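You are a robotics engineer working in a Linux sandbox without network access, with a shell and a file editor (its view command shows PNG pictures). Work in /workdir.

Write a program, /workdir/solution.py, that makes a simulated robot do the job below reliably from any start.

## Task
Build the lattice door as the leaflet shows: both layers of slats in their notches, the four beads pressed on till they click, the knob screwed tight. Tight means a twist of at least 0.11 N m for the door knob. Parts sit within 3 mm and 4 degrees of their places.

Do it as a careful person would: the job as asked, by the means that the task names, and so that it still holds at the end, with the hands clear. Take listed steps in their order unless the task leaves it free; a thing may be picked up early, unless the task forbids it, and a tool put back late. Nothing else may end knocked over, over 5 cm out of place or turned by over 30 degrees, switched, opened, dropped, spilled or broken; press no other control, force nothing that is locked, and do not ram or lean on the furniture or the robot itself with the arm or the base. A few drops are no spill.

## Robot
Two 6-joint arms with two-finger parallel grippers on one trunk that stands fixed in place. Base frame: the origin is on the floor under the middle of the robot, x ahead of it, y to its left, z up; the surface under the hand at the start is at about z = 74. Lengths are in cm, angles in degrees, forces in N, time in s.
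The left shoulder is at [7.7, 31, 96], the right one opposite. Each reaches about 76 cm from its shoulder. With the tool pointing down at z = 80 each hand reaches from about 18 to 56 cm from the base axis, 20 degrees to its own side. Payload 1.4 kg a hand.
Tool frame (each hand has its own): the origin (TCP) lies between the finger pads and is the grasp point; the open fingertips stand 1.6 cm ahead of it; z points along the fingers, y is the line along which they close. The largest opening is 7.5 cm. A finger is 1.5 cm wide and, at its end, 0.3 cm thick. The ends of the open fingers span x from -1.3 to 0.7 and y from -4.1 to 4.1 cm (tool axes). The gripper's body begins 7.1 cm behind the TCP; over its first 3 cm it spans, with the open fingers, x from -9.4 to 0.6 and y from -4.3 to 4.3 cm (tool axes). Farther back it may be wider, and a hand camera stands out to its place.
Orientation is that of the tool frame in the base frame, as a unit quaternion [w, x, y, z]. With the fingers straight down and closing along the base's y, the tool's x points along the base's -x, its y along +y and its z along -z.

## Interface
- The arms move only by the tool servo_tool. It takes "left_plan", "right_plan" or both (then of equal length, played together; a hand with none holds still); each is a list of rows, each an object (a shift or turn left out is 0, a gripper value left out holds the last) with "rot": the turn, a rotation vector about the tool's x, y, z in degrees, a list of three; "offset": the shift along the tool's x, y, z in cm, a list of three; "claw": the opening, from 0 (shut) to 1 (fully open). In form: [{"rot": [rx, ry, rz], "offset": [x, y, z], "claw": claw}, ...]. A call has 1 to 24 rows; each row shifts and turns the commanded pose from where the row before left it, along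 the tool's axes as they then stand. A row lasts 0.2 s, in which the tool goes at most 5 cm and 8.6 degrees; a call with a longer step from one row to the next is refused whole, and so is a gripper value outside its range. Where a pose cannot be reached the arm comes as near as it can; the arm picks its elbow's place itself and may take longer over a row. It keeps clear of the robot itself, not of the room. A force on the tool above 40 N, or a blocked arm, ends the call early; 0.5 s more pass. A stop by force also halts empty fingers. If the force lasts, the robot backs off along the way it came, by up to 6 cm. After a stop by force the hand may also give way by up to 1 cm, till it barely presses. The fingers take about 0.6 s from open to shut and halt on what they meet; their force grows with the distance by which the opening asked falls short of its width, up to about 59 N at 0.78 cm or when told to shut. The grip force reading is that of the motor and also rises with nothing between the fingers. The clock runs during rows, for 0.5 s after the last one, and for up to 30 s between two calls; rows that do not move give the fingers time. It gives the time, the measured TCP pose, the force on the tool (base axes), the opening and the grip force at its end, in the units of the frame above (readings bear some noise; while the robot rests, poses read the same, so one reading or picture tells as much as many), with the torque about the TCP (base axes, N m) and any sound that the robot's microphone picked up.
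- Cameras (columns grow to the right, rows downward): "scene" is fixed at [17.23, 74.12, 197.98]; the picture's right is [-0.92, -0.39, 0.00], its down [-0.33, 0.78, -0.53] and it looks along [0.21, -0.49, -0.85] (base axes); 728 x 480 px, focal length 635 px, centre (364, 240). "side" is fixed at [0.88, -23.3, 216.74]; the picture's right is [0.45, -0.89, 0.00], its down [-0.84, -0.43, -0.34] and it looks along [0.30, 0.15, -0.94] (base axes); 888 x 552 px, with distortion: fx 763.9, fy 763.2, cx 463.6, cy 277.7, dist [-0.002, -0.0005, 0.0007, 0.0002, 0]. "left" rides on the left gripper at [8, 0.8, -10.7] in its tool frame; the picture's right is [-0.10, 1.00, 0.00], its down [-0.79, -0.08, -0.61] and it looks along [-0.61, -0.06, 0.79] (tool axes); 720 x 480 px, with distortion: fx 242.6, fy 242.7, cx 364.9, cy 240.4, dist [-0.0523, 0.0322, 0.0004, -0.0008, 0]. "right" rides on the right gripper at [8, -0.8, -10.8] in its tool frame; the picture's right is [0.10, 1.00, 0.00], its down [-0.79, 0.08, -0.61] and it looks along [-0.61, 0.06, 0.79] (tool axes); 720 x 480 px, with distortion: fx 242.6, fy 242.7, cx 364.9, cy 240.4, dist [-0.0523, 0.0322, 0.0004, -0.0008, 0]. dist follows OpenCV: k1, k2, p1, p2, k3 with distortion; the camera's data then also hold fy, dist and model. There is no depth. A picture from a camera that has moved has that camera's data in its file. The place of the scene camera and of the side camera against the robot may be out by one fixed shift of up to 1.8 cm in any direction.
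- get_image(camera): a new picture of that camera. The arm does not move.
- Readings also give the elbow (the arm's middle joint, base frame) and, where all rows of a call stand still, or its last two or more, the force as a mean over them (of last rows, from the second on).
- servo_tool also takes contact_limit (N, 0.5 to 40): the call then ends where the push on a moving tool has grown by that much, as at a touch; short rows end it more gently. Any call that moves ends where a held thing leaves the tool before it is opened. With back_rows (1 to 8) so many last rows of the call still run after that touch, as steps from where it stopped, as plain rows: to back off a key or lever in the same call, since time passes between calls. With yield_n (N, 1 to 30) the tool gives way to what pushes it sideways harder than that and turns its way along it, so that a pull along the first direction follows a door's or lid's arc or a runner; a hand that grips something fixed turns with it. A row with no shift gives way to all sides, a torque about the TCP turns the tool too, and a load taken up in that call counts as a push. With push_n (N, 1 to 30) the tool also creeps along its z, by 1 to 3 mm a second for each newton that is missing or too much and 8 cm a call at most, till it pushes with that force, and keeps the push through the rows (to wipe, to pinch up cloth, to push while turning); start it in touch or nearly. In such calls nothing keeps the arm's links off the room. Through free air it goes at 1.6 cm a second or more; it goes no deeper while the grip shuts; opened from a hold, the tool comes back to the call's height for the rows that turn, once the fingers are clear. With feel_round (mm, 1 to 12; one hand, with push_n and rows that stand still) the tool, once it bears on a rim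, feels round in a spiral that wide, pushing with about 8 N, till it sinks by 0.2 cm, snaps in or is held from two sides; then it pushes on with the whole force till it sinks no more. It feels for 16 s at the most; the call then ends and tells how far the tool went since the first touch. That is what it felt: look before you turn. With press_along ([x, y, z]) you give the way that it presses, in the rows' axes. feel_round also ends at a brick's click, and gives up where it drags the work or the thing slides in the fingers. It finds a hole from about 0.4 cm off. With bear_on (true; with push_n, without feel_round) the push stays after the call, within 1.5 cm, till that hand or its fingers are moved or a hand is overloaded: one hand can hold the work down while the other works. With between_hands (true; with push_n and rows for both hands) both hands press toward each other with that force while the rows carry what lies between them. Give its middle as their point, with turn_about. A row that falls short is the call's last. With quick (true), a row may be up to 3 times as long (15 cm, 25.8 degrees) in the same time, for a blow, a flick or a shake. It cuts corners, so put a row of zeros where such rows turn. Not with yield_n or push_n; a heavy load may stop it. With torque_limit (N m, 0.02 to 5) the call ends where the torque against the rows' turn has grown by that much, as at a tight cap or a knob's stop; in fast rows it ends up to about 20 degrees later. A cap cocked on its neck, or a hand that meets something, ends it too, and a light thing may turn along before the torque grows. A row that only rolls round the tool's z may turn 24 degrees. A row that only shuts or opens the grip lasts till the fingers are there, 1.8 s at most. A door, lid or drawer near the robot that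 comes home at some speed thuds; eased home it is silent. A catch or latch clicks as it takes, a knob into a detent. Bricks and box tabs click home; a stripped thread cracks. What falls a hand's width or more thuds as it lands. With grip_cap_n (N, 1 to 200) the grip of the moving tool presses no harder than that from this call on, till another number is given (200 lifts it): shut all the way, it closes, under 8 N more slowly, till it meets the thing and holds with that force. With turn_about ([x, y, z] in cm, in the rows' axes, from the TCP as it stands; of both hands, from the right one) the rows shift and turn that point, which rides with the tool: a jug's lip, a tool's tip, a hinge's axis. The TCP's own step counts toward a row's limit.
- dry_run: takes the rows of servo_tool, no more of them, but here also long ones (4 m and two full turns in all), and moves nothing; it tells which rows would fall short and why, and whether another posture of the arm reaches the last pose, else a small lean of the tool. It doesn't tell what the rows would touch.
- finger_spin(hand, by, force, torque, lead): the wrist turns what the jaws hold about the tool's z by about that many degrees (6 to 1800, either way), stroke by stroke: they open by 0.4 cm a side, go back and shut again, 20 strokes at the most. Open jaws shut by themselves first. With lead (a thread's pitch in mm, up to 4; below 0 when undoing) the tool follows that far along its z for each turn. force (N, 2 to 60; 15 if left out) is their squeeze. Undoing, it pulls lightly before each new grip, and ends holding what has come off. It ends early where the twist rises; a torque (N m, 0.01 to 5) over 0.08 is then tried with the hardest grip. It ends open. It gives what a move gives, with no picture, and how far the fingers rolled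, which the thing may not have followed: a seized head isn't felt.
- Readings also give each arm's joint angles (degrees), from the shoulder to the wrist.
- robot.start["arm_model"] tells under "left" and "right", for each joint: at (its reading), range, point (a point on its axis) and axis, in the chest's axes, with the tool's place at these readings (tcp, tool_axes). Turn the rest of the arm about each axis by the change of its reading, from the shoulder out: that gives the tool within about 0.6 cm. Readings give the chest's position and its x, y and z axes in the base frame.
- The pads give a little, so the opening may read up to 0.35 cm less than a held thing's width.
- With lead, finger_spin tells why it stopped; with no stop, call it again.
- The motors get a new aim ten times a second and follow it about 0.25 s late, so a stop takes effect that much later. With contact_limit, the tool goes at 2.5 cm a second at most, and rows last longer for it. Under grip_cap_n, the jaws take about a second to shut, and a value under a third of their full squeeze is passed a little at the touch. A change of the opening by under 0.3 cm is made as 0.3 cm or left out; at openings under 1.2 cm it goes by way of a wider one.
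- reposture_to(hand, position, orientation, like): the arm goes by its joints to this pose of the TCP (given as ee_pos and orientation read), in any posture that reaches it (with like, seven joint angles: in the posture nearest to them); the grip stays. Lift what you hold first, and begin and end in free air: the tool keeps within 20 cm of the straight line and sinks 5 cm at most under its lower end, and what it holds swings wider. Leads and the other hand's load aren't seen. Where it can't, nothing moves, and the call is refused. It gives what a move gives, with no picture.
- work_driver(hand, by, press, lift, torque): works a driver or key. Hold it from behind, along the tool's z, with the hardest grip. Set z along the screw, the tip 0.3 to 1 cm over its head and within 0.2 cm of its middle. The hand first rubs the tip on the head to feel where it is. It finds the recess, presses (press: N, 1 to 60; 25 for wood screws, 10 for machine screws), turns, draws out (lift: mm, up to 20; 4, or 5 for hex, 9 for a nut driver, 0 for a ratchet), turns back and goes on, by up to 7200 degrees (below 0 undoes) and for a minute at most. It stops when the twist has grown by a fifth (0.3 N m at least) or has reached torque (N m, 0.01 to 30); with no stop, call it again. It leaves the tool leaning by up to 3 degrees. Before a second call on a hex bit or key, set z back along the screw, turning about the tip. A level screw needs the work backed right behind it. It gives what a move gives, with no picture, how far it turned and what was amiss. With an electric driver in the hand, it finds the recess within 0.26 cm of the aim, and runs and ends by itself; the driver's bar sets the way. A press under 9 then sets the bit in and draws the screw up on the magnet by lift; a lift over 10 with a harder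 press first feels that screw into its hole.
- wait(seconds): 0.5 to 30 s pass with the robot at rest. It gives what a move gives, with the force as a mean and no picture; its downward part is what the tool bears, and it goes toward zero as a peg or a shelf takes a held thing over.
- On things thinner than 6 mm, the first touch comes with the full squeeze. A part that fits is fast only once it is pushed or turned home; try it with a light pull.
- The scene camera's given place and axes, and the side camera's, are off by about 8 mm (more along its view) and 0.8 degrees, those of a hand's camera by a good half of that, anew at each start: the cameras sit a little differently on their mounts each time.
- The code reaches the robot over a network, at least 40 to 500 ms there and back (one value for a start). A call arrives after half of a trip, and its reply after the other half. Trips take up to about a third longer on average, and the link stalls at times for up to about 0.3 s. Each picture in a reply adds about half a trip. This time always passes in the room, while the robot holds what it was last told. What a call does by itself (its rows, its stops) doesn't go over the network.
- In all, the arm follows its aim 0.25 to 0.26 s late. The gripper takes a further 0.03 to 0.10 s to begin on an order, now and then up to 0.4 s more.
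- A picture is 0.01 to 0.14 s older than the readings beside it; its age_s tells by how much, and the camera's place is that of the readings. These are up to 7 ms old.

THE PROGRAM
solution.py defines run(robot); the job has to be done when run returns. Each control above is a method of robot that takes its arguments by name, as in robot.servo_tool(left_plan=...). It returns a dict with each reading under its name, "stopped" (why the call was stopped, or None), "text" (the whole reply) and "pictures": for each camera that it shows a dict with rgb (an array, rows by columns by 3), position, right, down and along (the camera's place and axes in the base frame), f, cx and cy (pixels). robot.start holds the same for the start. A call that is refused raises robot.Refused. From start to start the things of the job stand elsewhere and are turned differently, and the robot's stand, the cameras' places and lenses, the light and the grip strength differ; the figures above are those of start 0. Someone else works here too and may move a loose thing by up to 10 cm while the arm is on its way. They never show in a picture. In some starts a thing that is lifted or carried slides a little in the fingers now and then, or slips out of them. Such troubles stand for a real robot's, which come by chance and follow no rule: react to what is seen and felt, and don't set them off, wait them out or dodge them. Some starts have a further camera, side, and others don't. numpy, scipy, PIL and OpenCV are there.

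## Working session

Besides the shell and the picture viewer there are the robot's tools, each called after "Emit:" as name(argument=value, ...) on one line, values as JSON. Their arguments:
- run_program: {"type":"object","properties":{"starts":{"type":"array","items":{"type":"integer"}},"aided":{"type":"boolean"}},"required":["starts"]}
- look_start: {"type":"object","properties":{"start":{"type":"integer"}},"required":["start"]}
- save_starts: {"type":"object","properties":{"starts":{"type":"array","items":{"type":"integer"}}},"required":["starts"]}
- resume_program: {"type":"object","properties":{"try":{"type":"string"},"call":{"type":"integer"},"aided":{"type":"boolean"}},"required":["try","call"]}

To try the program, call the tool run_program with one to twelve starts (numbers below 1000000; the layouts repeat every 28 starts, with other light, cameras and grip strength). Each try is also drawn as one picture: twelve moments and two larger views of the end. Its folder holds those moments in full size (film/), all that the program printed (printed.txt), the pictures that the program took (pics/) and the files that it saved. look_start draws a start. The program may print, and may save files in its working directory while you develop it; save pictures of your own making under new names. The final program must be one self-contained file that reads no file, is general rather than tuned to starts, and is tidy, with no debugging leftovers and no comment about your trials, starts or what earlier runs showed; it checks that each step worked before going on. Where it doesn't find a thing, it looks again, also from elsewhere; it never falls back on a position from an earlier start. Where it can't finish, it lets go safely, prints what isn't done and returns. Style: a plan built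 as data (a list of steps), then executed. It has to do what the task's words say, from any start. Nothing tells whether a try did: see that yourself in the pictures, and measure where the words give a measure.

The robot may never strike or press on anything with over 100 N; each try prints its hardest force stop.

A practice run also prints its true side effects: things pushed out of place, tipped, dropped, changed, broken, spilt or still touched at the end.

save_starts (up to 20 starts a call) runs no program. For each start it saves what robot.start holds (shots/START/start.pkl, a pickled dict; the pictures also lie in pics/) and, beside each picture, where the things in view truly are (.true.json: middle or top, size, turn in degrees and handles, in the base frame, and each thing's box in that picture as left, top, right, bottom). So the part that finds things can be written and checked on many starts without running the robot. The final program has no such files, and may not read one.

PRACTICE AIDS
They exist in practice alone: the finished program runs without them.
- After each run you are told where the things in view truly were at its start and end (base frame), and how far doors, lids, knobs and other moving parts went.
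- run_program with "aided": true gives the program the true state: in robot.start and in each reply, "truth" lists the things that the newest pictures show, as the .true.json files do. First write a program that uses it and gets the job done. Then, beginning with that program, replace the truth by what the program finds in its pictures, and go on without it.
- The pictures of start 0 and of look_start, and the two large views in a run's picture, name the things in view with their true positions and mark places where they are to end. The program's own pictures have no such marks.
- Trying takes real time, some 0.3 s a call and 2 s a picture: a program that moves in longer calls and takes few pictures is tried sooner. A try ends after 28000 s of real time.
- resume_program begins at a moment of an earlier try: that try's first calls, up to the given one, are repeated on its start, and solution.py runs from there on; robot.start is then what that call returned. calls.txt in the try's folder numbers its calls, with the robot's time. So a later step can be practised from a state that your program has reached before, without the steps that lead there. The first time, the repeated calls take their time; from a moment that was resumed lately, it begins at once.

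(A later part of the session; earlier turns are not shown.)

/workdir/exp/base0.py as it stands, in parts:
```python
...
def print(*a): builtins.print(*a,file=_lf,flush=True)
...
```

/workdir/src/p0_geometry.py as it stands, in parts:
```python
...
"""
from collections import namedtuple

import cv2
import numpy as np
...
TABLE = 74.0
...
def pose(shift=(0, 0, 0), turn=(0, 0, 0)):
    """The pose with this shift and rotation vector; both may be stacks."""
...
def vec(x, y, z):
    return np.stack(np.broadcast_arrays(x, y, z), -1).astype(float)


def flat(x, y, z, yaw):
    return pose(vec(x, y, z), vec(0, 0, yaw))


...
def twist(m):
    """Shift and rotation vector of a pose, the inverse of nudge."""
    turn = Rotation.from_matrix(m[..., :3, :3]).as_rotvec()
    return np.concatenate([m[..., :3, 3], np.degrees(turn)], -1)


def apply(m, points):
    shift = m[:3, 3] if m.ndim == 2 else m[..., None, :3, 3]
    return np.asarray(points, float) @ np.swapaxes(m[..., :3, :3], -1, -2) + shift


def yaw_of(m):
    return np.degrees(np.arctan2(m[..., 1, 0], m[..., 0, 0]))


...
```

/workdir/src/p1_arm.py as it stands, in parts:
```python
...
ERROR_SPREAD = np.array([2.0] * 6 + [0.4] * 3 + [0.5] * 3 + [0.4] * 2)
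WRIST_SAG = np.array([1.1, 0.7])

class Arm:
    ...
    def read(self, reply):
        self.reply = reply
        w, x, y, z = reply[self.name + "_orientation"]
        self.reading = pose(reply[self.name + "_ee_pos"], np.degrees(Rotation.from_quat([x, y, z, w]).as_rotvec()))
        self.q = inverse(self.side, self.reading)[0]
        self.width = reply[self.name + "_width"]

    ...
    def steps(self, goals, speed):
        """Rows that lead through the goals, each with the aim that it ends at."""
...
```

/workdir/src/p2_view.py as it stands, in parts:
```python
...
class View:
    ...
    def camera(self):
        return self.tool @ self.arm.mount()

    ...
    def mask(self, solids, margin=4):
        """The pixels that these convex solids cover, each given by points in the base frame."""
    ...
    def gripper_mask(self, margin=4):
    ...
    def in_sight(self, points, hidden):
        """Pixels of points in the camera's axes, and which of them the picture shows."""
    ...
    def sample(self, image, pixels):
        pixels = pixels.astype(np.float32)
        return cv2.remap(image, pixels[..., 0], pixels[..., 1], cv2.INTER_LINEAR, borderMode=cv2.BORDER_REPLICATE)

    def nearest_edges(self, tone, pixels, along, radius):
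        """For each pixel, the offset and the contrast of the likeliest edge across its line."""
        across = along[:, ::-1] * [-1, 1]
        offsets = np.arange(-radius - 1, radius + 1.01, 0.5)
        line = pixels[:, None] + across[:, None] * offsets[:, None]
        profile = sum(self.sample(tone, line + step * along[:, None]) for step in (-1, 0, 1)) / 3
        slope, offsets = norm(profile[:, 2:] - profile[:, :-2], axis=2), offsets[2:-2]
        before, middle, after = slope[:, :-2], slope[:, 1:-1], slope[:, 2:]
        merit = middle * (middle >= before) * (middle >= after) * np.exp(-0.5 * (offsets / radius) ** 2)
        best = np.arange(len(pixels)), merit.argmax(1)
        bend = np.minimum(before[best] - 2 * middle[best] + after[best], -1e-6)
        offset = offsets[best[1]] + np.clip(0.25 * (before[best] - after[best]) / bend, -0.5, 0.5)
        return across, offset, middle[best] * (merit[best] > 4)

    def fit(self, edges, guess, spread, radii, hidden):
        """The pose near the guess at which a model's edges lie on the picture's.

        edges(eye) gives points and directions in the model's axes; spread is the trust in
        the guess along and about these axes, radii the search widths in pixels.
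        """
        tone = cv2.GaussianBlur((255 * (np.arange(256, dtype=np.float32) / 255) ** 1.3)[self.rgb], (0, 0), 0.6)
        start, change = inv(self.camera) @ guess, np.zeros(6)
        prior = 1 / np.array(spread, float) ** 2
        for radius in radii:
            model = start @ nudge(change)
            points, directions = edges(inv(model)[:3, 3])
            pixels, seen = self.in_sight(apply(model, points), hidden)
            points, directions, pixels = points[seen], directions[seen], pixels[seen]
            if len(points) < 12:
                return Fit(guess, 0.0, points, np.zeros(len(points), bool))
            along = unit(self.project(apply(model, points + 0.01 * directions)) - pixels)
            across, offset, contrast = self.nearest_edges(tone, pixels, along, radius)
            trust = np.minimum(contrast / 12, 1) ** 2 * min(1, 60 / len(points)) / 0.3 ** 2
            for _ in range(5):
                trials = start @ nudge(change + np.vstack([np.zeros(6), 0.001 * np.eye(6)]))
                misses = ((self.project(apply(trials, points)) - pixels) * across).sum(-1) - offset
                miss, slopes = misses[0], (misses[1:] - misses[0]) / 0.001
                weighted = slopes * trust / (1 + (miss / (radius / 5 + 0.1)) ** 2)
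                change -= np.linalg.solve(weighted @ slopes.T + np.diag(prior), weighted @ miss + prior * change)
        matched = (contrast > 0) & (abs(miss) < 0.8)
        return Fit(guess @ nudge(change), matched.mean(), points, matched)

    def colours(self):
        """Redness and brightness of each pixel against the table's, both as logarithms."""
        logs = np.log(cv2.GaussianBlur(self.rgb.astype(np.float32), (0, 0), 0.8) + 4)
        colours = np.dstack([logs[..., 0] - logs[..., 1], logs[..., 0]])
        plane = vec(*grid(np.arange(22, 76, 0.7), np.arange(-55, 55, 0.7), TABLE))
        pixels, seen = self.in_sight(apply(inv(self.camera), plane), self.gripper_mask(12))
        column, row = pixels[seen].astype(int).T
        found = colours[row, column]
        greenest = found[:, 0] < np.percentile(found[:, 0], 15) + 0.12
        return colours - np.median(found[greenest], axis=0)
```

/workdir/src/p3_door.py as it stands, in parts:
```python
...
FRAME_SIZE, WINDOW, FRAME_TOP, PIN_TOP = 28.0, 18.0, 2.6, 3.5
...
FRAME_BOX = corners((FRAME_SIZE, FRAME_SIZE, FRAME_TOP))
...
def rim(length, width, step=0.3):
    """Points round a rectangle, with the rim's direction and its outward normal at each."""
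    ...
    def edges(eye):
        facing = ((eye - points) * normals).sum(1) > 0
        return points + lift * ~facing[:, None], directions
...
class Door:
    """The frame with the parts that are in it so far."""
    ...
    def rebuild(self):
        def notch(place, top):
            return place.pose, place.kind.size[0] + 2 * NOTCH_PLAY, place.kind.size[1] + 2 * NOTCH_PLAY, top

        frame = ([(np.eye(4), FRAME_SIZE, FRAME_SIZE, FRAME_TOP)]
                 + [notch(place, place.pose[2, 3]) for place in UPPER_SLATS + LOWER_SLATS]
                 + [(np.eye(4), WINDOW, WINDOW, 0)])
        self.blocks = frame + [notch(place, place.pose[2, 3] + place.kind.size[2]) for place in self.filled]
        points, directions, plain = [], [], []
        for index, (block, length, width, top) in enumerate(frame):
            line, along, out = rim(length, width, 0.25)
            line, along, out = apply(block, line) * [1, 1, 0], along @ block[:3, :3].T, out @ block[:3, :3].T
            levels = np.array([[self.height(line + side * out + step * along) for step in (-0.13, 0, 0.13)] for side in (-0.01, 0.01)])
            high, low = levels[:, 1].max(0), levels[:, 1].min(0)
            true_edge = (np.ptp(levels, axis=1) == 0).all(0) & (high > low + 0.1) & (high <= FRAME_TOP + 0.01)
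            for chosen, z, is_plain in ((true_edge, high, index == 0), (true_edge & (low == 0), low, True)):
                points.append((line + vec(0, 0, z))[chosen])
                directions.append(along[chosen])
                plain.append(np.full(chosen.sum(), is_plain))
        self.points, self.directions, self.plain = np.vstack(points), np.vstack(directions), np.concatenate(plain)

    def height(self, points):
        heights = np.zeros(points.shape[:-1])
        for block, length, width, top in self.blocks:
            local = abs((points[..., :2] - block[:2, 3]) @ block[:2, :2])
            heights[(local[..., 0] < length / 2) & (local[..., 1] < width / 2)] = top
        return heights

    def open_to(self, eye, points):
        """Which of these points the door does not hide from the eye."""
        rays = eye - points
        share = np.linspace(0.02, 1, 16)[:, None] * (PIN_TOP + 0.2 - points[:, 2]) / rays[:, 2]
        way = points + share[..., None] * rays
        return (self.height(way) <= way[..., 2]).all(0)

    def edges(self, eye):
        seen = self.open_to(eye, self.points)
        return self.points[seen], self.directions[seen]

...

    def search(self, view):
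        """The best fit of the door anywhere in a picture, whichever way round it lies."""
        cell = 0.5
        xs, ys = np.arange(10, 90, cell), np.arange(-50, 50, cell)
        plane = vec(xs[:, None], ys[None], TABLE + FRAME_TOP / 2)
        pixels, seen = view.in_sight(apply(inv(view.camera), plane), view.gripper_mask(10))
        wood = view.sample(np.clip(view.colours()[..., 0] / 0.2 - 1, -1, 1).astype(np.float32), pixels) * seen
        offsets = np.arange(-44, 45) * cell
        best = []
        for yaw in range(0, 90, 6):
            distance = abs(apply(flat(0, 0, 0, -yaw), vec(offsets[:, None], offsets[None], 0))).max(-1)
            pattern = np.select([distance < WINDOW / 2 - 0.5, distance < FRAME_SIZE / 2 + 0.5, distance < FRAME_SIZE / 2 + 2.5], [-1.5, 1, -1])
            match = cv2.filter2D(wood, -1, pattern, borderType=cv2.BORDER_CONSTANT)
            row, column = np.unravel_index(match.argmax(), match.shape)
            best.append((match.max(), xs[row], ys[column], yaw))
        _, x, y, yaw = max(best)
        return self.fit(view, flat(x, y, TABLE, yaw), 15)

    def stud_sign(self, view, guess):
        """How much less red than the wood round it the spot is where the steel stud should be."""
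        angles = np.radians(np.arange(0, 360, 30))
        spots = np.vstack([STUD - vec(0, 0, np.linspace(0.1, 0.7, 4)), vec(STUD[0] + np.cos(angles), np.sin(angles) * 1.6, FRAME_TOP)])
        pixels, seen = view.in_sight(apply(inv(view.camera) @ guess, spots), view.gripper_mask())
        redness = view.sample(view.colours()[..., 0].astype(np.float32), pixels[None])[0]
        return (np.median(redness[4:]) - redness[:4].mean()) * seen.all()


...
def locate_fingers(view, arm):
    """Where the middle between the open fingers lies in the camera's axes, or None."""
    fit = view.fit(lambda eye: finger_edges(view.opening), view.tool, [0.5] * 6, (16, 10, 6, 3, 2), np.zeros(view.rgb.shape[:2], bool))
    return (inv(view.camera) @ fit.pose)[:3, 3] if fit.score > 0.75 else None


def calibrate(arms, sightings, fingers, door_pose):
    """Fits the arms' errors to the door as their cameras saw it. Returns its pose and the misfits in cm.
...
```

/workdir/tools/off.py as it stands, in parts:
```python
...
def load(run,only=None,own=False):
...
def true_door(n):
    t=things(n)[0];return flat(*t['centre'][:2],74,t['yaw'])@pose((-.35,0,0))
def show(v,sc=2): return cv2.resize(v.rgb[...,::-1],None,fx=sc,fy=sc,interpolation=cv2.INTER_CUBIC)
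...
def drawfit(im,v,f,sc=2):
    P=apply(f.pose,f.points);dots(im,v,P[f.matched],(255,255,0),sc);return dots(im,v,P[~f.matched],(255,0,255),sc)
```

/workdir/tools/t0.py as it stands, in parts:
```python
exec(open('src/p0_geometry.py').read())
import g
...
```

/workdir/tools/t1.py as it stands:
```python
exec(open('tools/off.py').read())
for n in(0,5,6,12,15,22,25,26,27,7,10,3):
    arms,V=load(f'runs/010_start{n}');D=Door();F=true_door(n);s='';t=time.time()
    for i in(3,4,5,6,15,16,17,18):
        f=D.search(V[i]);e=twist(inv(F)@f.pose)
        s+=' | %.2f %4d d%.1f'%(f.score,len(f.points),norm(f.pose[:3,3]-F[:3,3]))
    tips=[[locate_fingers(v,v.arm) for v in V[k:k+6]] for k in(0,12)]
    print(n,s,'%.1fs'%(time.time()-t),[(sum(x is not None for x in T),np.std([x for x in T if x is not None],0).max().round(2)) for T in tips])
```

View /workdir/v/a.png

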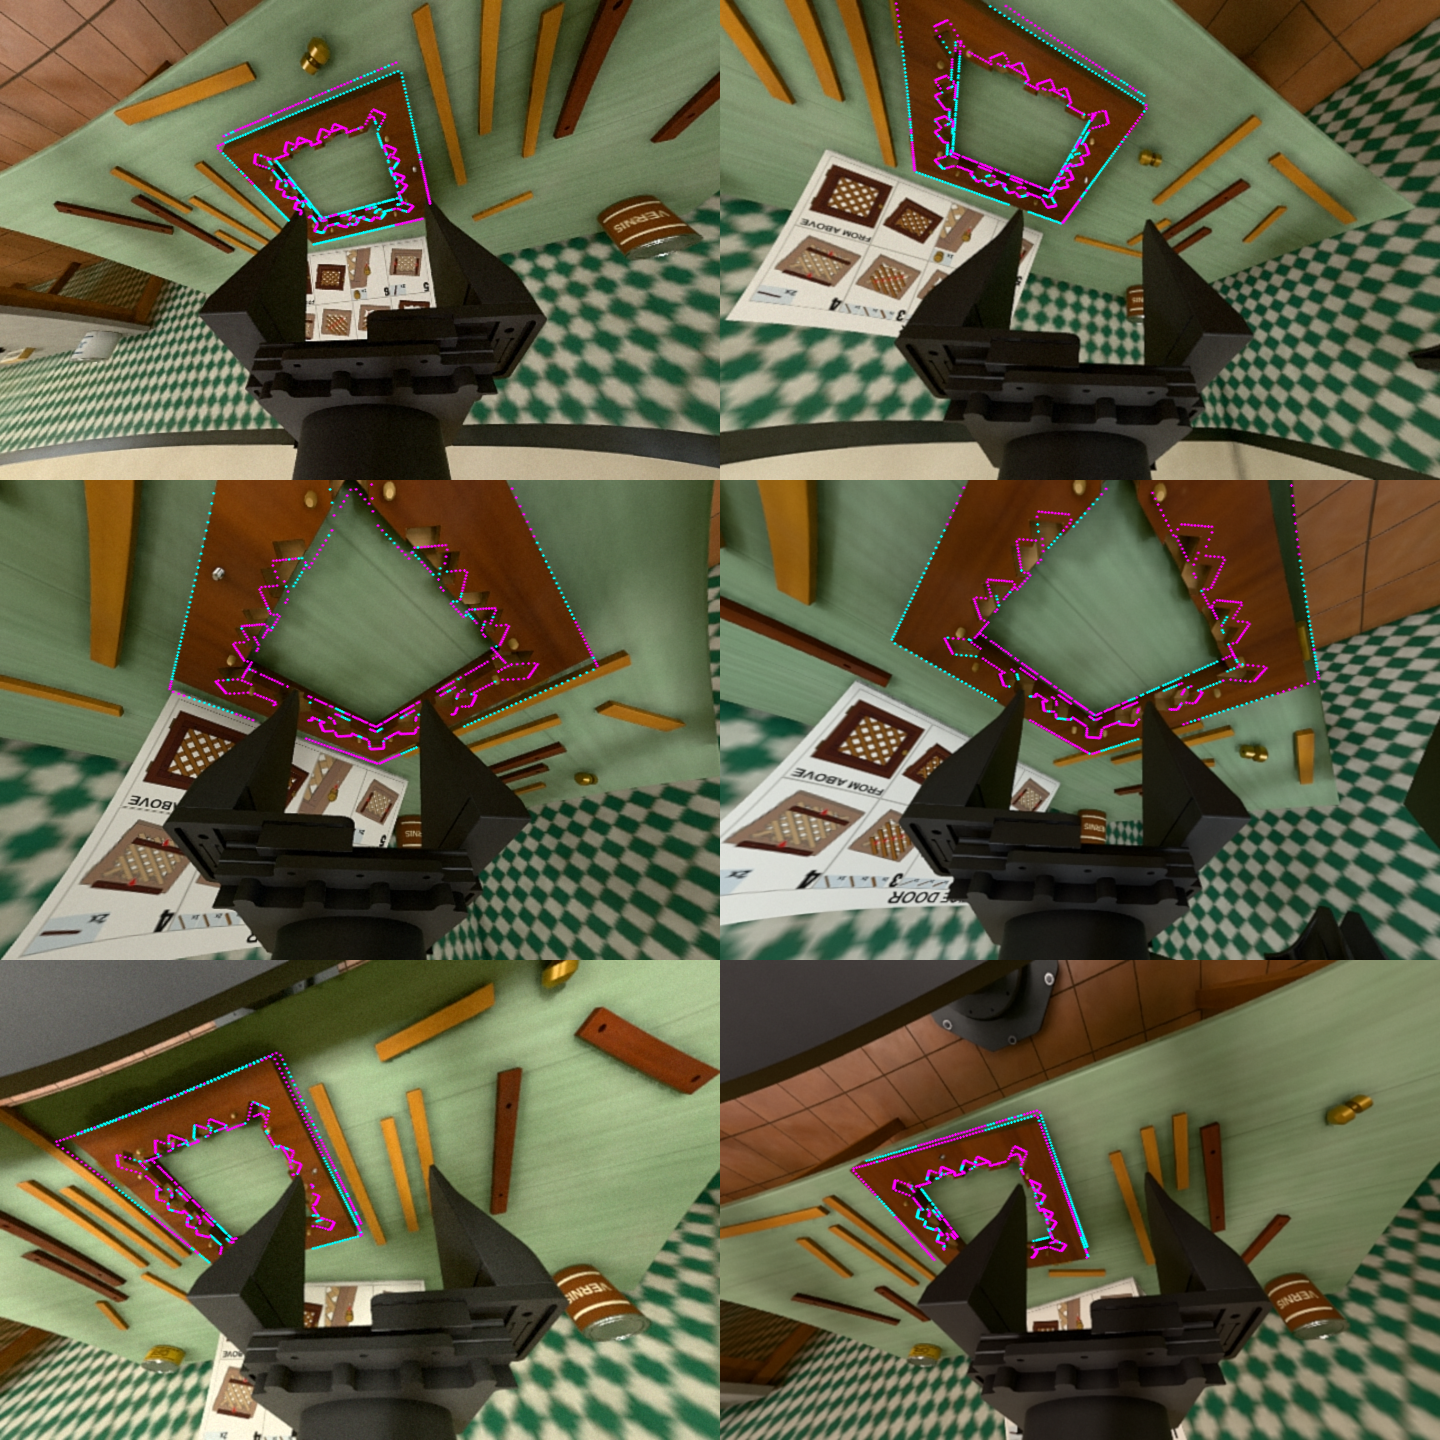

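```bash
cd /workdir; python3 - <<'E'
s=open('src/p3_door.py').read()
a=s.index("        points, directions, plain = [], [], []");b=s.index("    def height(self")
s=s[:a]+'''        steps = []
        for index, (block, length, width, _) in enumerate(frame):
            line, along, out = rim(length, width, 0.25)
            line, along, out = apply(block, line) * [1, 1, 0], along @ block[:3, :3].T, out @ block[:3, :3].T
            levels = np.array([[self.height(line + side * out + step * along) for step in (-0.13, 0, 0.13)] for side in (-0.01, 0.01)])
            high, low = levels[:, 1].max(0), levels[:, 1].min(0)
            chosen = (np.ptp(levels, axis=1) == 0).all(0) & (high > low + 0.1) & (high < FRAME_TOP + 0.01)
            along *= np.sign(levels[0, 1] - levels[1, 1])[:, None]
            steps.append([a[chosen] for a in (line, along, high, low == 0, np.full(len(line), index > 0))])
        # The steps in the door's relief; each direction has the higher side on its left.
        self.feet, self.directions, self.tops, self.on_table, self.inner = map(np.concatenate, zip(*steps))

'''+s[b:]
a=s.index("    def edges(self, eye):\n        seen");b=s.index("    def search(self")
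s=s[:a]+'''    def edges(self, eye, outline_only=False):
        facing = ((eye - self.feet) * np.cross(self.directions, (0, 0, 1))).sum(1) > 0
        at_foot = self.on_table & facing
        at_top = self.on_table & ~facing if outline_only else self.inner | ~facing
        points = np.vstack([self.feet[at_foot], (self.feet + vec(0, 0, self.tops))[at_top]])
        directions = np.vstack([self.directions[at_foot], self.directions[at_top]])
        seen = self.open_to(eye, points)
        return points[seen], directions[seen]

    def fit(self, view, guess, doubt=0.1, covered=()):
        """The door's pose in a picture; doubt says by about how many cm the guess may be out."""
        hidden = view.gripper_mask() | view.mask(covered)
        for radii, needed in (((36, 24, 16), 0.8), ((14, 9, 6), 0.2)):
            if doubt > needed:
                spread = [doubt] * 3 + [2 * doubt] * 3
                guess = view.fit(lambda eye: self.edges(eye, True), guess, spread, radii, hidden, by_colour=True).pose
        return view.fit(self.edges, guess, [0.3] * 3 + [0.5] * 3, (5, 3, 2), hidden)

'''+s[b:]
s=s.replace("flat(x, y, TABLE, yaw), 15)","flat(x, y, TABLE, yaw), 1.5)").replace("view.colours()[..., 0] / 0.2 - 1, -1, 1).astype(np.float32)","view.colours[..., 0] / 0.2 - 1, -1, 1)").replace("view.colours()[..., 0].astype(np.float32)","view.colours[..., 0]")
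open('src/p3_door.py','w').write(s)
s=open('src/p2_view.py').read()
s=s.replace('''        slope, offsets = norm(profile[:, 2:] - profile[:, :-2], axis=2), offsets[2:-2]
''','''        slope, offsets = profile[:, :-2] - profile[:, 2:], offsets[2:-2]
        slope = norm(slope, axis=2) if tone.ndim == 3 else np.maximum(slope, 0)
''')
s=s.replace('''    def fit(self, edges, guess, spread, radii, hidden):''','''    def fit(self, edges, guess, spread, radii, hidden, by_colour=False):''')
s=s.replace('''the guess along and about these axes, radii the search widths in pixels.
        """
        tone = cv2.GaussianBlur((255 * (np.arange(256, dtype=np.float32) / 255) ** 1.3)[self.rgb], (0, 0), 0.6)
''','''the guess along and about these axes, radii the search widths in pixels. With by_colour
        only edges count that have wood on their left and the table on their right.
        """
        tone = 80 * np.clip(self.colours[..., 0], 0.05, 0.55) if by_colour else self.tone
''')
s=s.replace('''    def colours(self):''','''    @cached_property
    def tone(self):
        return cv2.GaussianBlur((255 * (np.arange(256, dtype=np.float32) / 255) ** 1.3)[self.rgb], (0, 0), 0.6)

    @cached_property
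    def colours(self):''')
open('src/p2_view.py','w').write(s)
s=open('src/p0_geometry.py').read()
s=s.replace("from collections import namedtuple\n","from collections import namedtuple\nfrom functools import cached_property\n")
open('src/p0_geometry.py','w').write(s)
E
sed -i 's/,\[(sum(x is not None for x in T).*$/)/' tools/t1.py; python3 tools/t1.py
```

```text
0  | 0.27  689 d38.2 | 0.55  274 d63.3 | 0.82  840 d2.7 | 0.85  741 d1.8 | 0.18  843 d27.8 | 0.78  439 d1.1 | 0.78  930 d1.4 | 0.86  741 d1.3 1.0s
5  | 0.23  626 d25.6 | 0.17  818 d26.7 | 0.85  857 d2.5 | 0.56  742 d1.1 | 0.66  364 d0.9 | 0.84  577 d1.5 | 0.87  758 d1.2 | 0.76  796 d0.7 0.9s
6  | 0.49  470 d37.7 | 0.16  811 d25.5 | 0.75  811 d1.8 | 0.52  723 d1.1 | 0.17  702 d34.2 | 0.80  564 d0.6 | 0.79  912 d1.0 | 0.85  791 d0.8 1.0s
12  | 0.20  785 d54.6 | 0.62  319 d0.8 | 0.91  861 d1.8 | 0.85  748 d1.2 | 0.83  500 d2.6 | 0.82  695 d3.3 | 0.84  647 d2.5 | 0.75  798 d1.1 0.9s
15  | 0.91  620 d1.4 | 0.86  820 d1.5 | 0.83  546 d0.5 | 0.91  751 d1.0 | 0.82  622 d1.3 | 0.84  761 d1.0 | 0.80  576 d1.3 | 0.84  769 d1.2 0.9s
22  | 0.81  605 d1.1 | 0.79  755 d0.6 | 0.76  732 d0.3 | 0.76  812 d0.3 | 0.74  554 d0.8 | 0.74  659 d1.0 | 0.72  703 d1.2 | 0.75  731 d1.0 0.8s
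25  | 0.18  790 d27.2 | 0.19  870 d22.1 | 0.80  919 d2.1 | 0.84  796 d1.4 | 0.19  828 d47.9 | 0.16  802 d26.6 | 0.84  868 d2.6 | 0.62  753 d1.5 0.9s
26  | 0.25  586 d28.0 | 0.20  745 d23.3 | 0.77  903 d1.2 | 0.77  804 d0.8 | 0.15  833 d28.3 | 0.21  791 d23.4 | 0.81  866 d0.9 | 0.79  750 d0.8 0.9s
27  | 0.90  557 d1.1 | 0.85  718 d0.7 | 0.94  620 d0.7 | 0.84  760 d0.4 | 0.87  668 d1.4 | 0.77  862 d1.5 | 0.82  571 d2.0 | 0.88  753 d1.6 0.9s
7  | 0.18  807 d30.6 | 0.71  263 d0.8 | 0.77  882 d0.8 | 0.88  772 d0.4 | 0.11  647 d23.1 | 0.77  508 d1.4 | 0.79  921 d0.8 | 0.78  785 d1.0 0.8s
10  | 0.85  432 d1.9 | 0.81  550 d2.1 | 0.92  808 d1.7 | 0.90  752 d1.6 | 0.85  531 d1.7 | 0.74  707 d2.7 | 0.78  794 d2.1 | 0.81  734 d1.8 0.8s
3  | 0.90  489 d2.0 | 0.87  719 d1.8 | 0.88  807 d1.2 | 0.90  749 d0.6 | 0.88  463 d1.0 | 0.86  546 d0.7 | 0.86  831 d0.7 | 0.87  759 d0.7 0.9s
```

```bash
cd /workdir; cat > tools/t3.py <<'E'
exec(open('tools/off.py').read())
def survey(n):
    arms,V=load(f'runs/010_start{n}');D=Door();t=time.time()
    sight=[];fing=[]
    for a,vs in zip(arms,(V[:12],V[12:])):
        fing+=[(a,x) for x in (locate_fingers(v,a) for v in vs[:6]) if x is not None]
        f,v=max(((D.search(v),v) for v in vs[4:6]),key=lambda p:p[0].matched.sum())
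        g=f.pose
        if D.pose is None:
            opts=[D.fit(v,g@flat(0,0,0,90*k)) for k in range(2)]
            o=[round(x.score,2) for x in opts];g=max(opts,key=lambda f:f.score).pose;D.pose=g
        else: g=g@flat(0,0,0,90*round((yaw_of(D.pose)-yaw_of(g))/90))
        sight.append((a,v.q,inv(v.camera)@D.fit(v,g).pose));D.pose,m=calibrate(arms,sight,fing,D.pose)
        sc=[]
        for w in vs[6:]+vs[2:6]:
            if w is v:continue
            f=D.fit(w,D.pose,.5);sc.append(round(f.score,2))
            if f.score>.6 and len(f.points)>400:
                sight.append((a,w.q,inv(w.camera)@f.pose));D.pose,m=calibrate(arms,sight,fing,D.pose)
        print('  ',a.name,np.array(sc))
    st=[sum(D.stud_sign(v,D.pose@flat(0,0,0,90*k)) for v in V[6:12]+V[18:]) for k in range(4)]
    D.pose=D.pose@flat(0,0,0,90*np.argmax(st))
    print(n,o,np.array(st),'err',twist(inv(true_door(n))@D.pose)[[0,1,5]],'mis',np.array([m.mean(),m.max()]),'%.1fs'%(time.time()-t))
    for a in arms:print('     ',a.errors)
    return [a.errors for a in arms],D.pose
pickle.dump({n:survey(n) for n in(0,5,6,12,15,22,25,26,27,7,10,3)},open('v/cal.pkl','wb'))
E
python3 tools/t3.py
```

```text
   left [0.84 0.86 0.79 0.83 0.83 0.64 0.89 1.   0.8 ]
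   right [0.86 0.85 0.89 0.78 0.88 0.65 0.86 0.83 0.8 ]
0 [np.float64(0.82), np.float64(0.77)] [0.15 0.59 2.32 0.16] err [-0.49 -0.82  0.78] mis [0.14 0.27] 3.0s
      [-0.93  0.83 -0.48  3.67  0.94  1.88 -0.27  0.08 -0.85  0.74 -0.51 -0.09 -0.55 -0.03]
      [ 1.37  0.25 -0.44  1.52  1.86 -1.12  0.88 -0.05 -0.27 -0.11 -0.3  -0.17 -0.26 -0.19]
   left [0.69 0.9  0.86 0.62 0.83 0.53 0.87 0.92 0.86]
   right [0.83 0.9  0.89 0.86 0.85 0.55 0.88 0.75 0.9 ]
5 [np.float64(0.86), np.float64(0.91)] [0.11 0.59 3.81 0.18] err [ 1.33 -0.33 -1.61] mis [0.22 1.16] 3.2s
      [ 2.33  0.22 -1.14 -1.2   2.27  2.06 -0.23 -0.33  0.19  0.57  0.47 -0.25 -0.77  0.33]
      [-1.09 -0.83  1.16  0.61  1.54  0.44  0.19 -0.08 -0.2  -0.22 -0.06 -0.15 -0.76 -0.51]
   left [0.76 0.85 0.75 0.77 0.84 0.51 0.84 0.78 0.62]
   right [0.85 0.88 0.91 0.81 0.55 0.65 0.83 0.78 0.8 ]
6 [np.float64(0.74), np.float64(0.8)] [-0.13  0.83  4.53  0.21] err [ 0.29 -0.75 -0.6 ] mis [0.17 0.47] 3.0s
      [ 0.54  0.69 -1.12  2.35  1.35 -0.05 -0.51  0.06  0.53 -0.14  0.17  0.07 -0.61 -0.22]
      [ 0.02 -0.1   0.39  1.66  0.2  -1.52  0.21 -0.02 -0.11 -0.22  0.09 -0.09 -0.32 -0.18]
   left [0.91 0.86 0.85 0.91 0.92 0.77 0.93 0.95 0.68]
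   right [0.81 0.88 0.89 0.81 0.83 0.85 0.88 0.91 0.9 ]
12 [np.float64(0.91), np.float64(0.83)] [-0.08  0.21  2.   -0.05] err [-0.53  0.22 -0.61] mis [0.18 0.67] 3.1s
      [ 0.23  0.63 -0.98 -0.81  0.94  0.34 -0.49 -0.53  0.66  0.19  0.14  0.02 -0.51 -0.28]
      [ 0.12 -0.31 -0.01 -1.18  0.15 -4.52 -0.2   0.3   0.22 -0.68 -0.7  -0.35 -0.39 -0.46]
   left [0.91 0.89 0.84 0.88 0.86 0.95 0.91 0.91 0.89]
   right [0.89 0.87 0.85 0.89 0.86 0.76 0.88 0.88 0.86]
15 [np.float64(0.87), np.float64(0.92)] [0.   0.24 4.44 0.11] err [ 0.07 -0.73 -0.46] mis [0.16 0.47] 3.1s
      [ 0.22 -0.19  0.46  1.43  1.07  2.76 -0.25 -0.01  0.12  0.19 -0.01 -0.07 -0.04 -0.15]
      [-0.63 -0.56  1.03  0.91 -1.15 -0.61  0.41  0.02 -0.1  -0.35 -0.35 -0.31  0.04 -0.23]
   left [0.83 0.85 0.8  0.83 0.93 0.76 0.87 0.89 0.83]
   right [0.83 0.76 0.78 0.79 0.84 0.89 0.79 0.78 0.81]
22 [np.float64(0.8), np.float64(0.88)] [0.39 0.3  6.54 0.3 ] err [ 0.38 -0.09 -0.11] mis [0.17 0.48] 3.3s
      [ 0.22 -0.26  0.29 -1.04  0.77  1.24  0.41  0.14 -0.1  -0.3  -0.26 -0.03 -0.57 -0.15]
      [-0.53  0.17 -0.48  0.09 -0.62 -0.15 -0.37  0.21  0.78 -0.35 -0.22 -0.02 -0.4  -0.2 ]
   left [0.84 0.91 0.9  0.82 0.87 0.59 0.86 0.78 0.83]
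   right [0.6  0.86 0.9  0.83 0.8  0.55 0.58 0.94 0.78]
25 [np.float64(0.81), np.float64(0.74)] [-0.05  0.85  4.28  0.14] err [-1.87 -0.11  1.87] mis [0.19 0.43] 2.9s
      [-2.17  0.22 -0.16  2.47  0.67 -0.22  0.32  0.11 -0.1   0.31  0.22  0.12 -0.56 -0.21]
      [ 0.83  0.21 -0.63 -1.86 -2.28 -0.44 -0.09  0.04 -0.07 -0.15  0.16 -0.26 -0.25 -0.22]
   left [0.83 0.86 0.83 0.76 0.89 0.9  0.84 0.97 0.76]
   right [0.86 0.88 0.83 0.84 0.77 0.92 0.71 0.87 0.87]
26 [np.float64(0.77), np.float64(0.84)] [0.63 0.28 5.65 0.25] err [-0.02  0.44  0.63] mis [0.22 0.92] 2.9s
      [-0.14  0.87 -1.43  2.02  1.29 -2.47  0.08 -0.09 -0.44 -0.12  0.3   0.24 -0.39 -0.27]
      [ 0.6   0.45 -1.11  0.64  0.79  0.01 -0.53  0.1   0.45 -0.41 -0.2  -0.04 -0.3  -0.17]
   left [0.92 0.88 0.84 0.88 0.91 0.91 0.93 0.9  0.94]
   right [0.88 0.78 0.86 0.76 0.88 0.93 0.85 0.88 0.9 ]
27 [np.float64(0.86), np.float64(0.8)] [0.   0.19 2.04 0.01] err [ 0.66  0.7  -0.54] mis [0.24 0.51] 3.1s
      [ 1.24  0.13 -0.02 -0.09  0.34 -0.44  0.02 -0.66 -0.27  0.44 -0.45  0.09 -0.15 -0.01]
      [ 0.22 -0.66  1.17  0.88  2.73 -1.11  0.31 -0.05 -0.16 -0.21 -0.39 -0.37 -0.08 -0.24]
   left [0.88 0.85 0.78 0.87 0.69 0.75 0.87 0.69 0.81]
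   right [0.84 0.86 0.89 0.85 0.59 0.64 0.86 0.78 0.78]
7 [np.float64(0.78), np.float64(0.83)] [-0.15  0.75  4.57  0.26] err [ 0.5   0.03 -0.92] mis [0.2  0.47] 3.2s
      [-0.23  0.53 -0.8   0.38 -1.26 -0.52 -0.16  0.2  -0.47  0.23 -0.13  0.12 -0.7  -0.02]
      [ 0.26 -0.4   0.41  0.38  2.09  2.67  0.33  0.31  0.85 -0.34  0.07  0.12 -0.58 -0.08]
   left [0.9  0.81 0.82 0.88 0.9  0.88 0.9  0.92 0.89]
   right [0.86 0.84 0.84 0.85 0.77 0.94 0.88 0.91 0.81]
10 [np.float64(0.92), np.float64(0.85)] [ 4.48  0.13  0.15 -0.05] err [-0.39  1.18 -0.71] mis [0.17 0.34] 3.2s
      [ 0.93  0.27 -0.17  2.02  0.87  0.84 -0.15  0.52  0.16  0.06  0.01 -0.17 -0.25 -0.06]
      [-0.77 -0.25  0.99  2.83  0.3   2.42  0.14  0.21  0.04 -0.44 -0.    0.05 -0.31 -0.08]
   left [0.9  0.81 0.84 0.84 0.94 0.9  0.9  0.9  0.87]
   right [0.86 0.83 0.85 0.85 0.82 0.88 0.79 0.87 0.88]
3 [np.float64(0.88), np.float64(0.81)] [6.41 0.24 0.3  0.18] err [0.23 0.67 1.31] mis [0.15 0.4 ] 3.2s
      [-0.12 -0.05 -0.07  0.8   2.35  1.92 -0.34  0.16  0.28  0.13 -0.14 -0.22 -0.29 -0.18]
      [ 1.04  0.38 -0.81 -0.76  0.51 -0.6   0.27 -0.75 -0.07 -0.01 -0.22 -0.11 -0.51 -0.18]
```

```bash
cd /workdir; cat > tools/t2.py <<'E'
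exec(open('tools/off.py').read())
ims=[];C=pickle.load(open('v/cal.pkl','rb'))
for n,i in((5,9),(5,11),(6,22),(25,18),(25,23),(7,22)):
    arms,V=load(f'runs/010_start{n}');D=Door()
    for a,e in zip(arms,C[n][0]):a.errors=e
    f=D.fit(V[i],C[n][1],.5);g=D.fit(V[i],C[n][1],.1);print(f.score,g.score,twist(inv(C[n][1])@f.pose),twist(inv(C[n][1])@g.pose));ims.append(drawfit(show(V[i],1),V[i],f,1)[:360])
cv2.imwrite('v/a.png',np.vstack([np.hstack(ims[i:i+2]) for i in(0,2,4)]))
E
python3 tools/t2.py
```

```text
0.6203522504892368 0.8264299802761341 [ 1.02  0.15 -0.54  2.12  0.07  0.29] [ 0.15 -0.23  0.13 -0.27 -0.19 -0.18]
0.5364583333333334 0.7692307692307693 [-0.01  0.51 -0.85  2.44  4.49  0.61] [-0.02 -0.13  0.18 -0.22  0.08  0.07]
0.5426251691474966 0.8254397834912043 [-0.15  0.35 -0.01 -0.17  1.15  0.16] [-0.24  0.02  0.14  0.18  0.13  0.21]
0.6010709504685409 0.8040540540540541 [ 0.01  0.38 -0.19 -0.21  0.39 -0.31] [ 0.15  0.01  0.05 -0.24 -0.22 -0.47]
0.5505050505050505 0.8615384615384616 [-0.57  1.25 -1.62  3.71 -2.19 -0.84] [-0.09 -0.05 -0.03 -0.43  0.26 -0.01]
0.5839598997493735 0.8542458808618505 [-0.14  0.33  0.01 -0.67  0.64 -0.09] [-0.19 -0.05  0.17  0.    0.15  0.07]
```

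View /workdir/v/a.png

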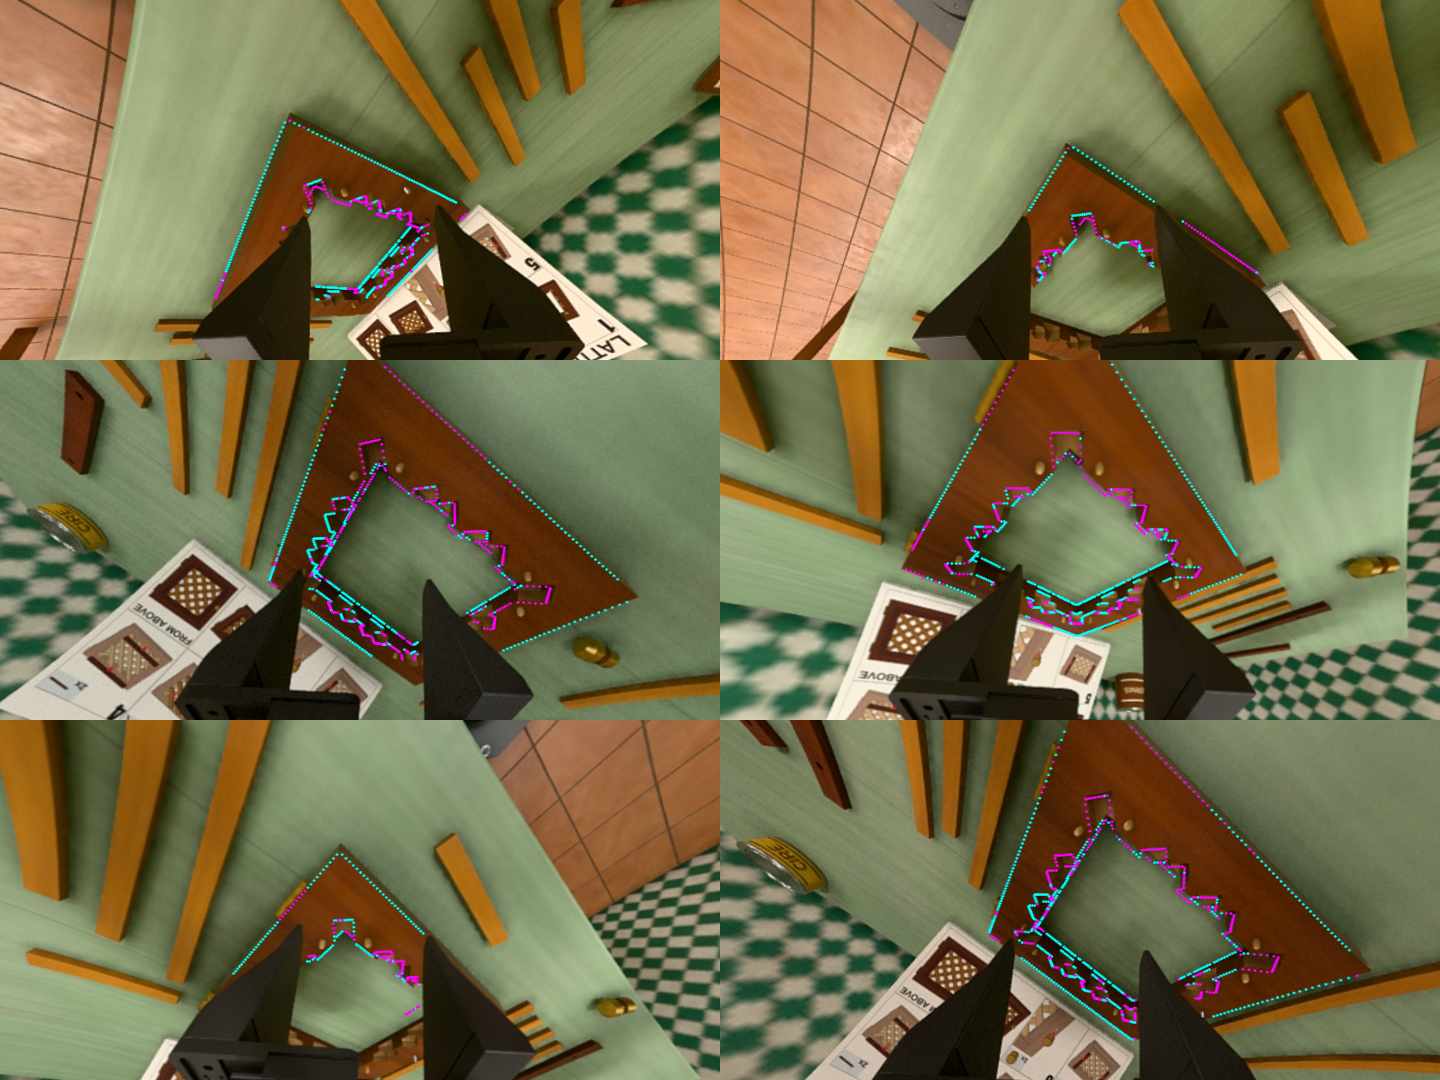

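```bash
cd /workdir; python3 - <<'E'
s=open('src/p3_door.py').read()
a=s.index("    def fit(self, view, guess, doubt");b=s.index("    def search(self")
s=s[:a]+'''    def fit(self, view, guess, covered=()):
        """The door's pose in a picture, sought ever wider round the guess till it fits."""
        hidden = view.gripper_mask() | view.mask(covered)
        outline, fits = partial(self.edges, outline_only=True), []
        for doubt in range(3):
            start = guess
            if doubt > 1:
                start = view.fit(outline, start, [1.5] * 3 + [3] * 3, (36, 24, 16, 10), hidden, by_colour=True).pose
            if doubt > 0:
                start = view.fit(outline, start, [0.5] * 3 + [1] * 3, (14, 9, 6), hidden).pose
            fits.append(view.fit(self.edges, start, [0.3] * 3 + [0.5] * 3, (6, 4, 3, 2), hidden))
            if fits[-1].score > 0.76:
                break
        return max(fits, key=lambda fit: fit.score)

'''+s[b:]
s=s.replace("flat(x, y, TABLE, yaw), 1.5)","flat(x, y, TABLE, yaw))")
open('src/p3_door.py','w').write(s)
s=open('src/p0_geometry.py').read()
s=s.replace("import cached_property\n","import cached_property, partial\n")
open('src/p0_geometry.py','w').write(s)
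s=open('src/p1_arm.py').read()
s=s.replace("WRIST_SAG = np.array([1.1, 0.7])","WRIST_SAG = np.array([0.7, 0.5])")
open('src/p1_arm.py','w').write(s)
E
sed -i 's/D.fit(w,D.pose,.5)/D.fit(w,D.pose)/; s/^    for a in arms:print.*$//; s/^        print(.  .,a.name,np.array(sc))/        print("  min %.2f"%min(sc),end="")/' tools/t3.py; python3 tools/t3.py
cat > src/p4_table.py <<'E'
# ---------------------------------------------------------------- the table and what lies on it

CELL = 0.25
MAP_X, MAP_Y = np.arange(8, 100, CELL), np.arange(-84, 84, CELL)
MAP_POINTS = vec(MAP_X[:, None], MAP_Y[None], TABLE + 0.45)


def mosaic(views, covered):
    """Redness and brightness of the table's plane from above, and where it was seen."""
    total, weight = np.zeros(MAP_POINTS.shape[:2] + (2,)), np.zeros(MAP_POINTS.shape[:2])
    for view in views:
        eye = view.camera[:3, 3]
        pixels, seen = view.in_sight(apply(inv(view.camera), MAP_POINTS), view.gripper_mask(6) | view.mask(covered, 2))
        sharpness = seen * ((eye[2] - TABLE) / norm(MAP_POINTS - eye, axis=-1) ** 3) ** 2
        total += sharpness[..., None] * view.sample(view.colours, pixels)
        weight += sharpness
    seen = weight > 2e-10
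    return total / np.maximum(weight, 1e-12)[..., None] * seen[..., None], seen


E
cat > tools/t4.py <<'E'
exec(open('tools/off.py').read())
ims=[];C=pickle.load(open('v/cal.pkl','rb'))
for n in(0,5,15,22,25,26):
    arms,V=load(f'runs/010_start{n}')
    for a,e in zip(arms,C[n][0]):a.errors=e
    t=time.time();c,seen=mosaic(V[:6]+V[12:18],[apply(C[n][1],FRAME_BOX)]);print(time.time()-t)
    im=np.dstack([np.clip(-c[...,0]*400,0,255),np.clip(c[...,1]*100+128,0,255),np.clip(c[...,0]*300,0,255)])*seen[...,None]
    ims.append(im[::-1,::-1].astype(np.uint8))
cv2.imwrite('v/a.png',np.vstack([np.hstack(ims[i:i+2]) for i in(0,2,4)]))
E
python3 tools/t4.py
```

```text
  min 0.79  min 0.780 [np.float64(0.82), np.float64(0.77)] [0.12 0.58 2.35 0.16] err [-0.5  -0.85  0.82] mis [0.13 0.27] 3.1s
  min 0.75  min 0.765 [np.float64(0.86), np.float64(0.91)] [0.15 0.56 3.87 0.17] err [ 1.3  -0.3  -1.64] mis [0.15 0.29] 3.5s
  min 0.68  min 0.786 [np.float64(0.75), np.float64(0.81)] [-0.13  0.9   4.55  0.21] err [ 0.25 -0.72 -0.53] mis [0.17 0.43] 3.5s
  min 0.78  min 0.8112 [np.float64(0.91), np.float64(0.84)] [-0.08  0.2   2.02 -0.05] err [-0.49  0.17 -0.55] mis [0.17 0.61] 3.4s
  min 0.85  min 0.7915 [np.float64(0.86), np.float64(0.92)] [-0.01  0.24  4.46  0.11] err [ 0.05 -0.76 -0.44] mis [0.15 0.46] 2.9s
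  min 0.76  min 0.7622 [np.float64(0.8), np.float64(0.88)] [0.37 0.27 6.58 0.28] err [ 0.31 -0.13 -0.16] mis [0.16 0.44] 3.6s
  min 0.81  min 0.8225 [np.float64(0.8), np.float64(0.74)] [-0.05  0.9   4.29  0.12] err [-1.89 -0.16  1.66] mis [0.18 0.36] 3.2s
  min 0.76  min 0.8326 [np.float64(0.77), np.float64(0.85)] [0.61 0.24 5.79 0.24] err [-0.19  0.41  0.49] mis [0.16 0.42] 3.1s
  min 0.85  min 0.7627 [np.float64(0.85), np.float64(0.79)] [0.   0.17 2.07 0.01] err [ 0.68  0.68 -0.51] mis [0.23 0.46] 3.4s
  min 0.76  min 0.737 [np.float64(0.78), np.float64(0.83)] [-0.15  0.77  4.6   0.23] err [ 0.44  0.06 -0.9 ] mis [0.17 0.45] 3.4s
  min 0.81  min 0.8110 [np.float64(0.92), np.float64(0.86)] [ 4.53  0.12  0.15 -0.05] err [-0.39  1.26 -0.75] mis [0.17 0.3 ] 3.6s
  min 0.81  min 0.813 [np.float64(0.88), np.float64(0.81)] [6.43 0.22 0.28 0.16] err [0.15 0.68 1.32] mis [0.14 0.34] 3.2s
0.6673543453216553
0.6404221057891846
0.6091880798339844
0.5799670219421387
0.5629889965057373
0.5967772006988525
```

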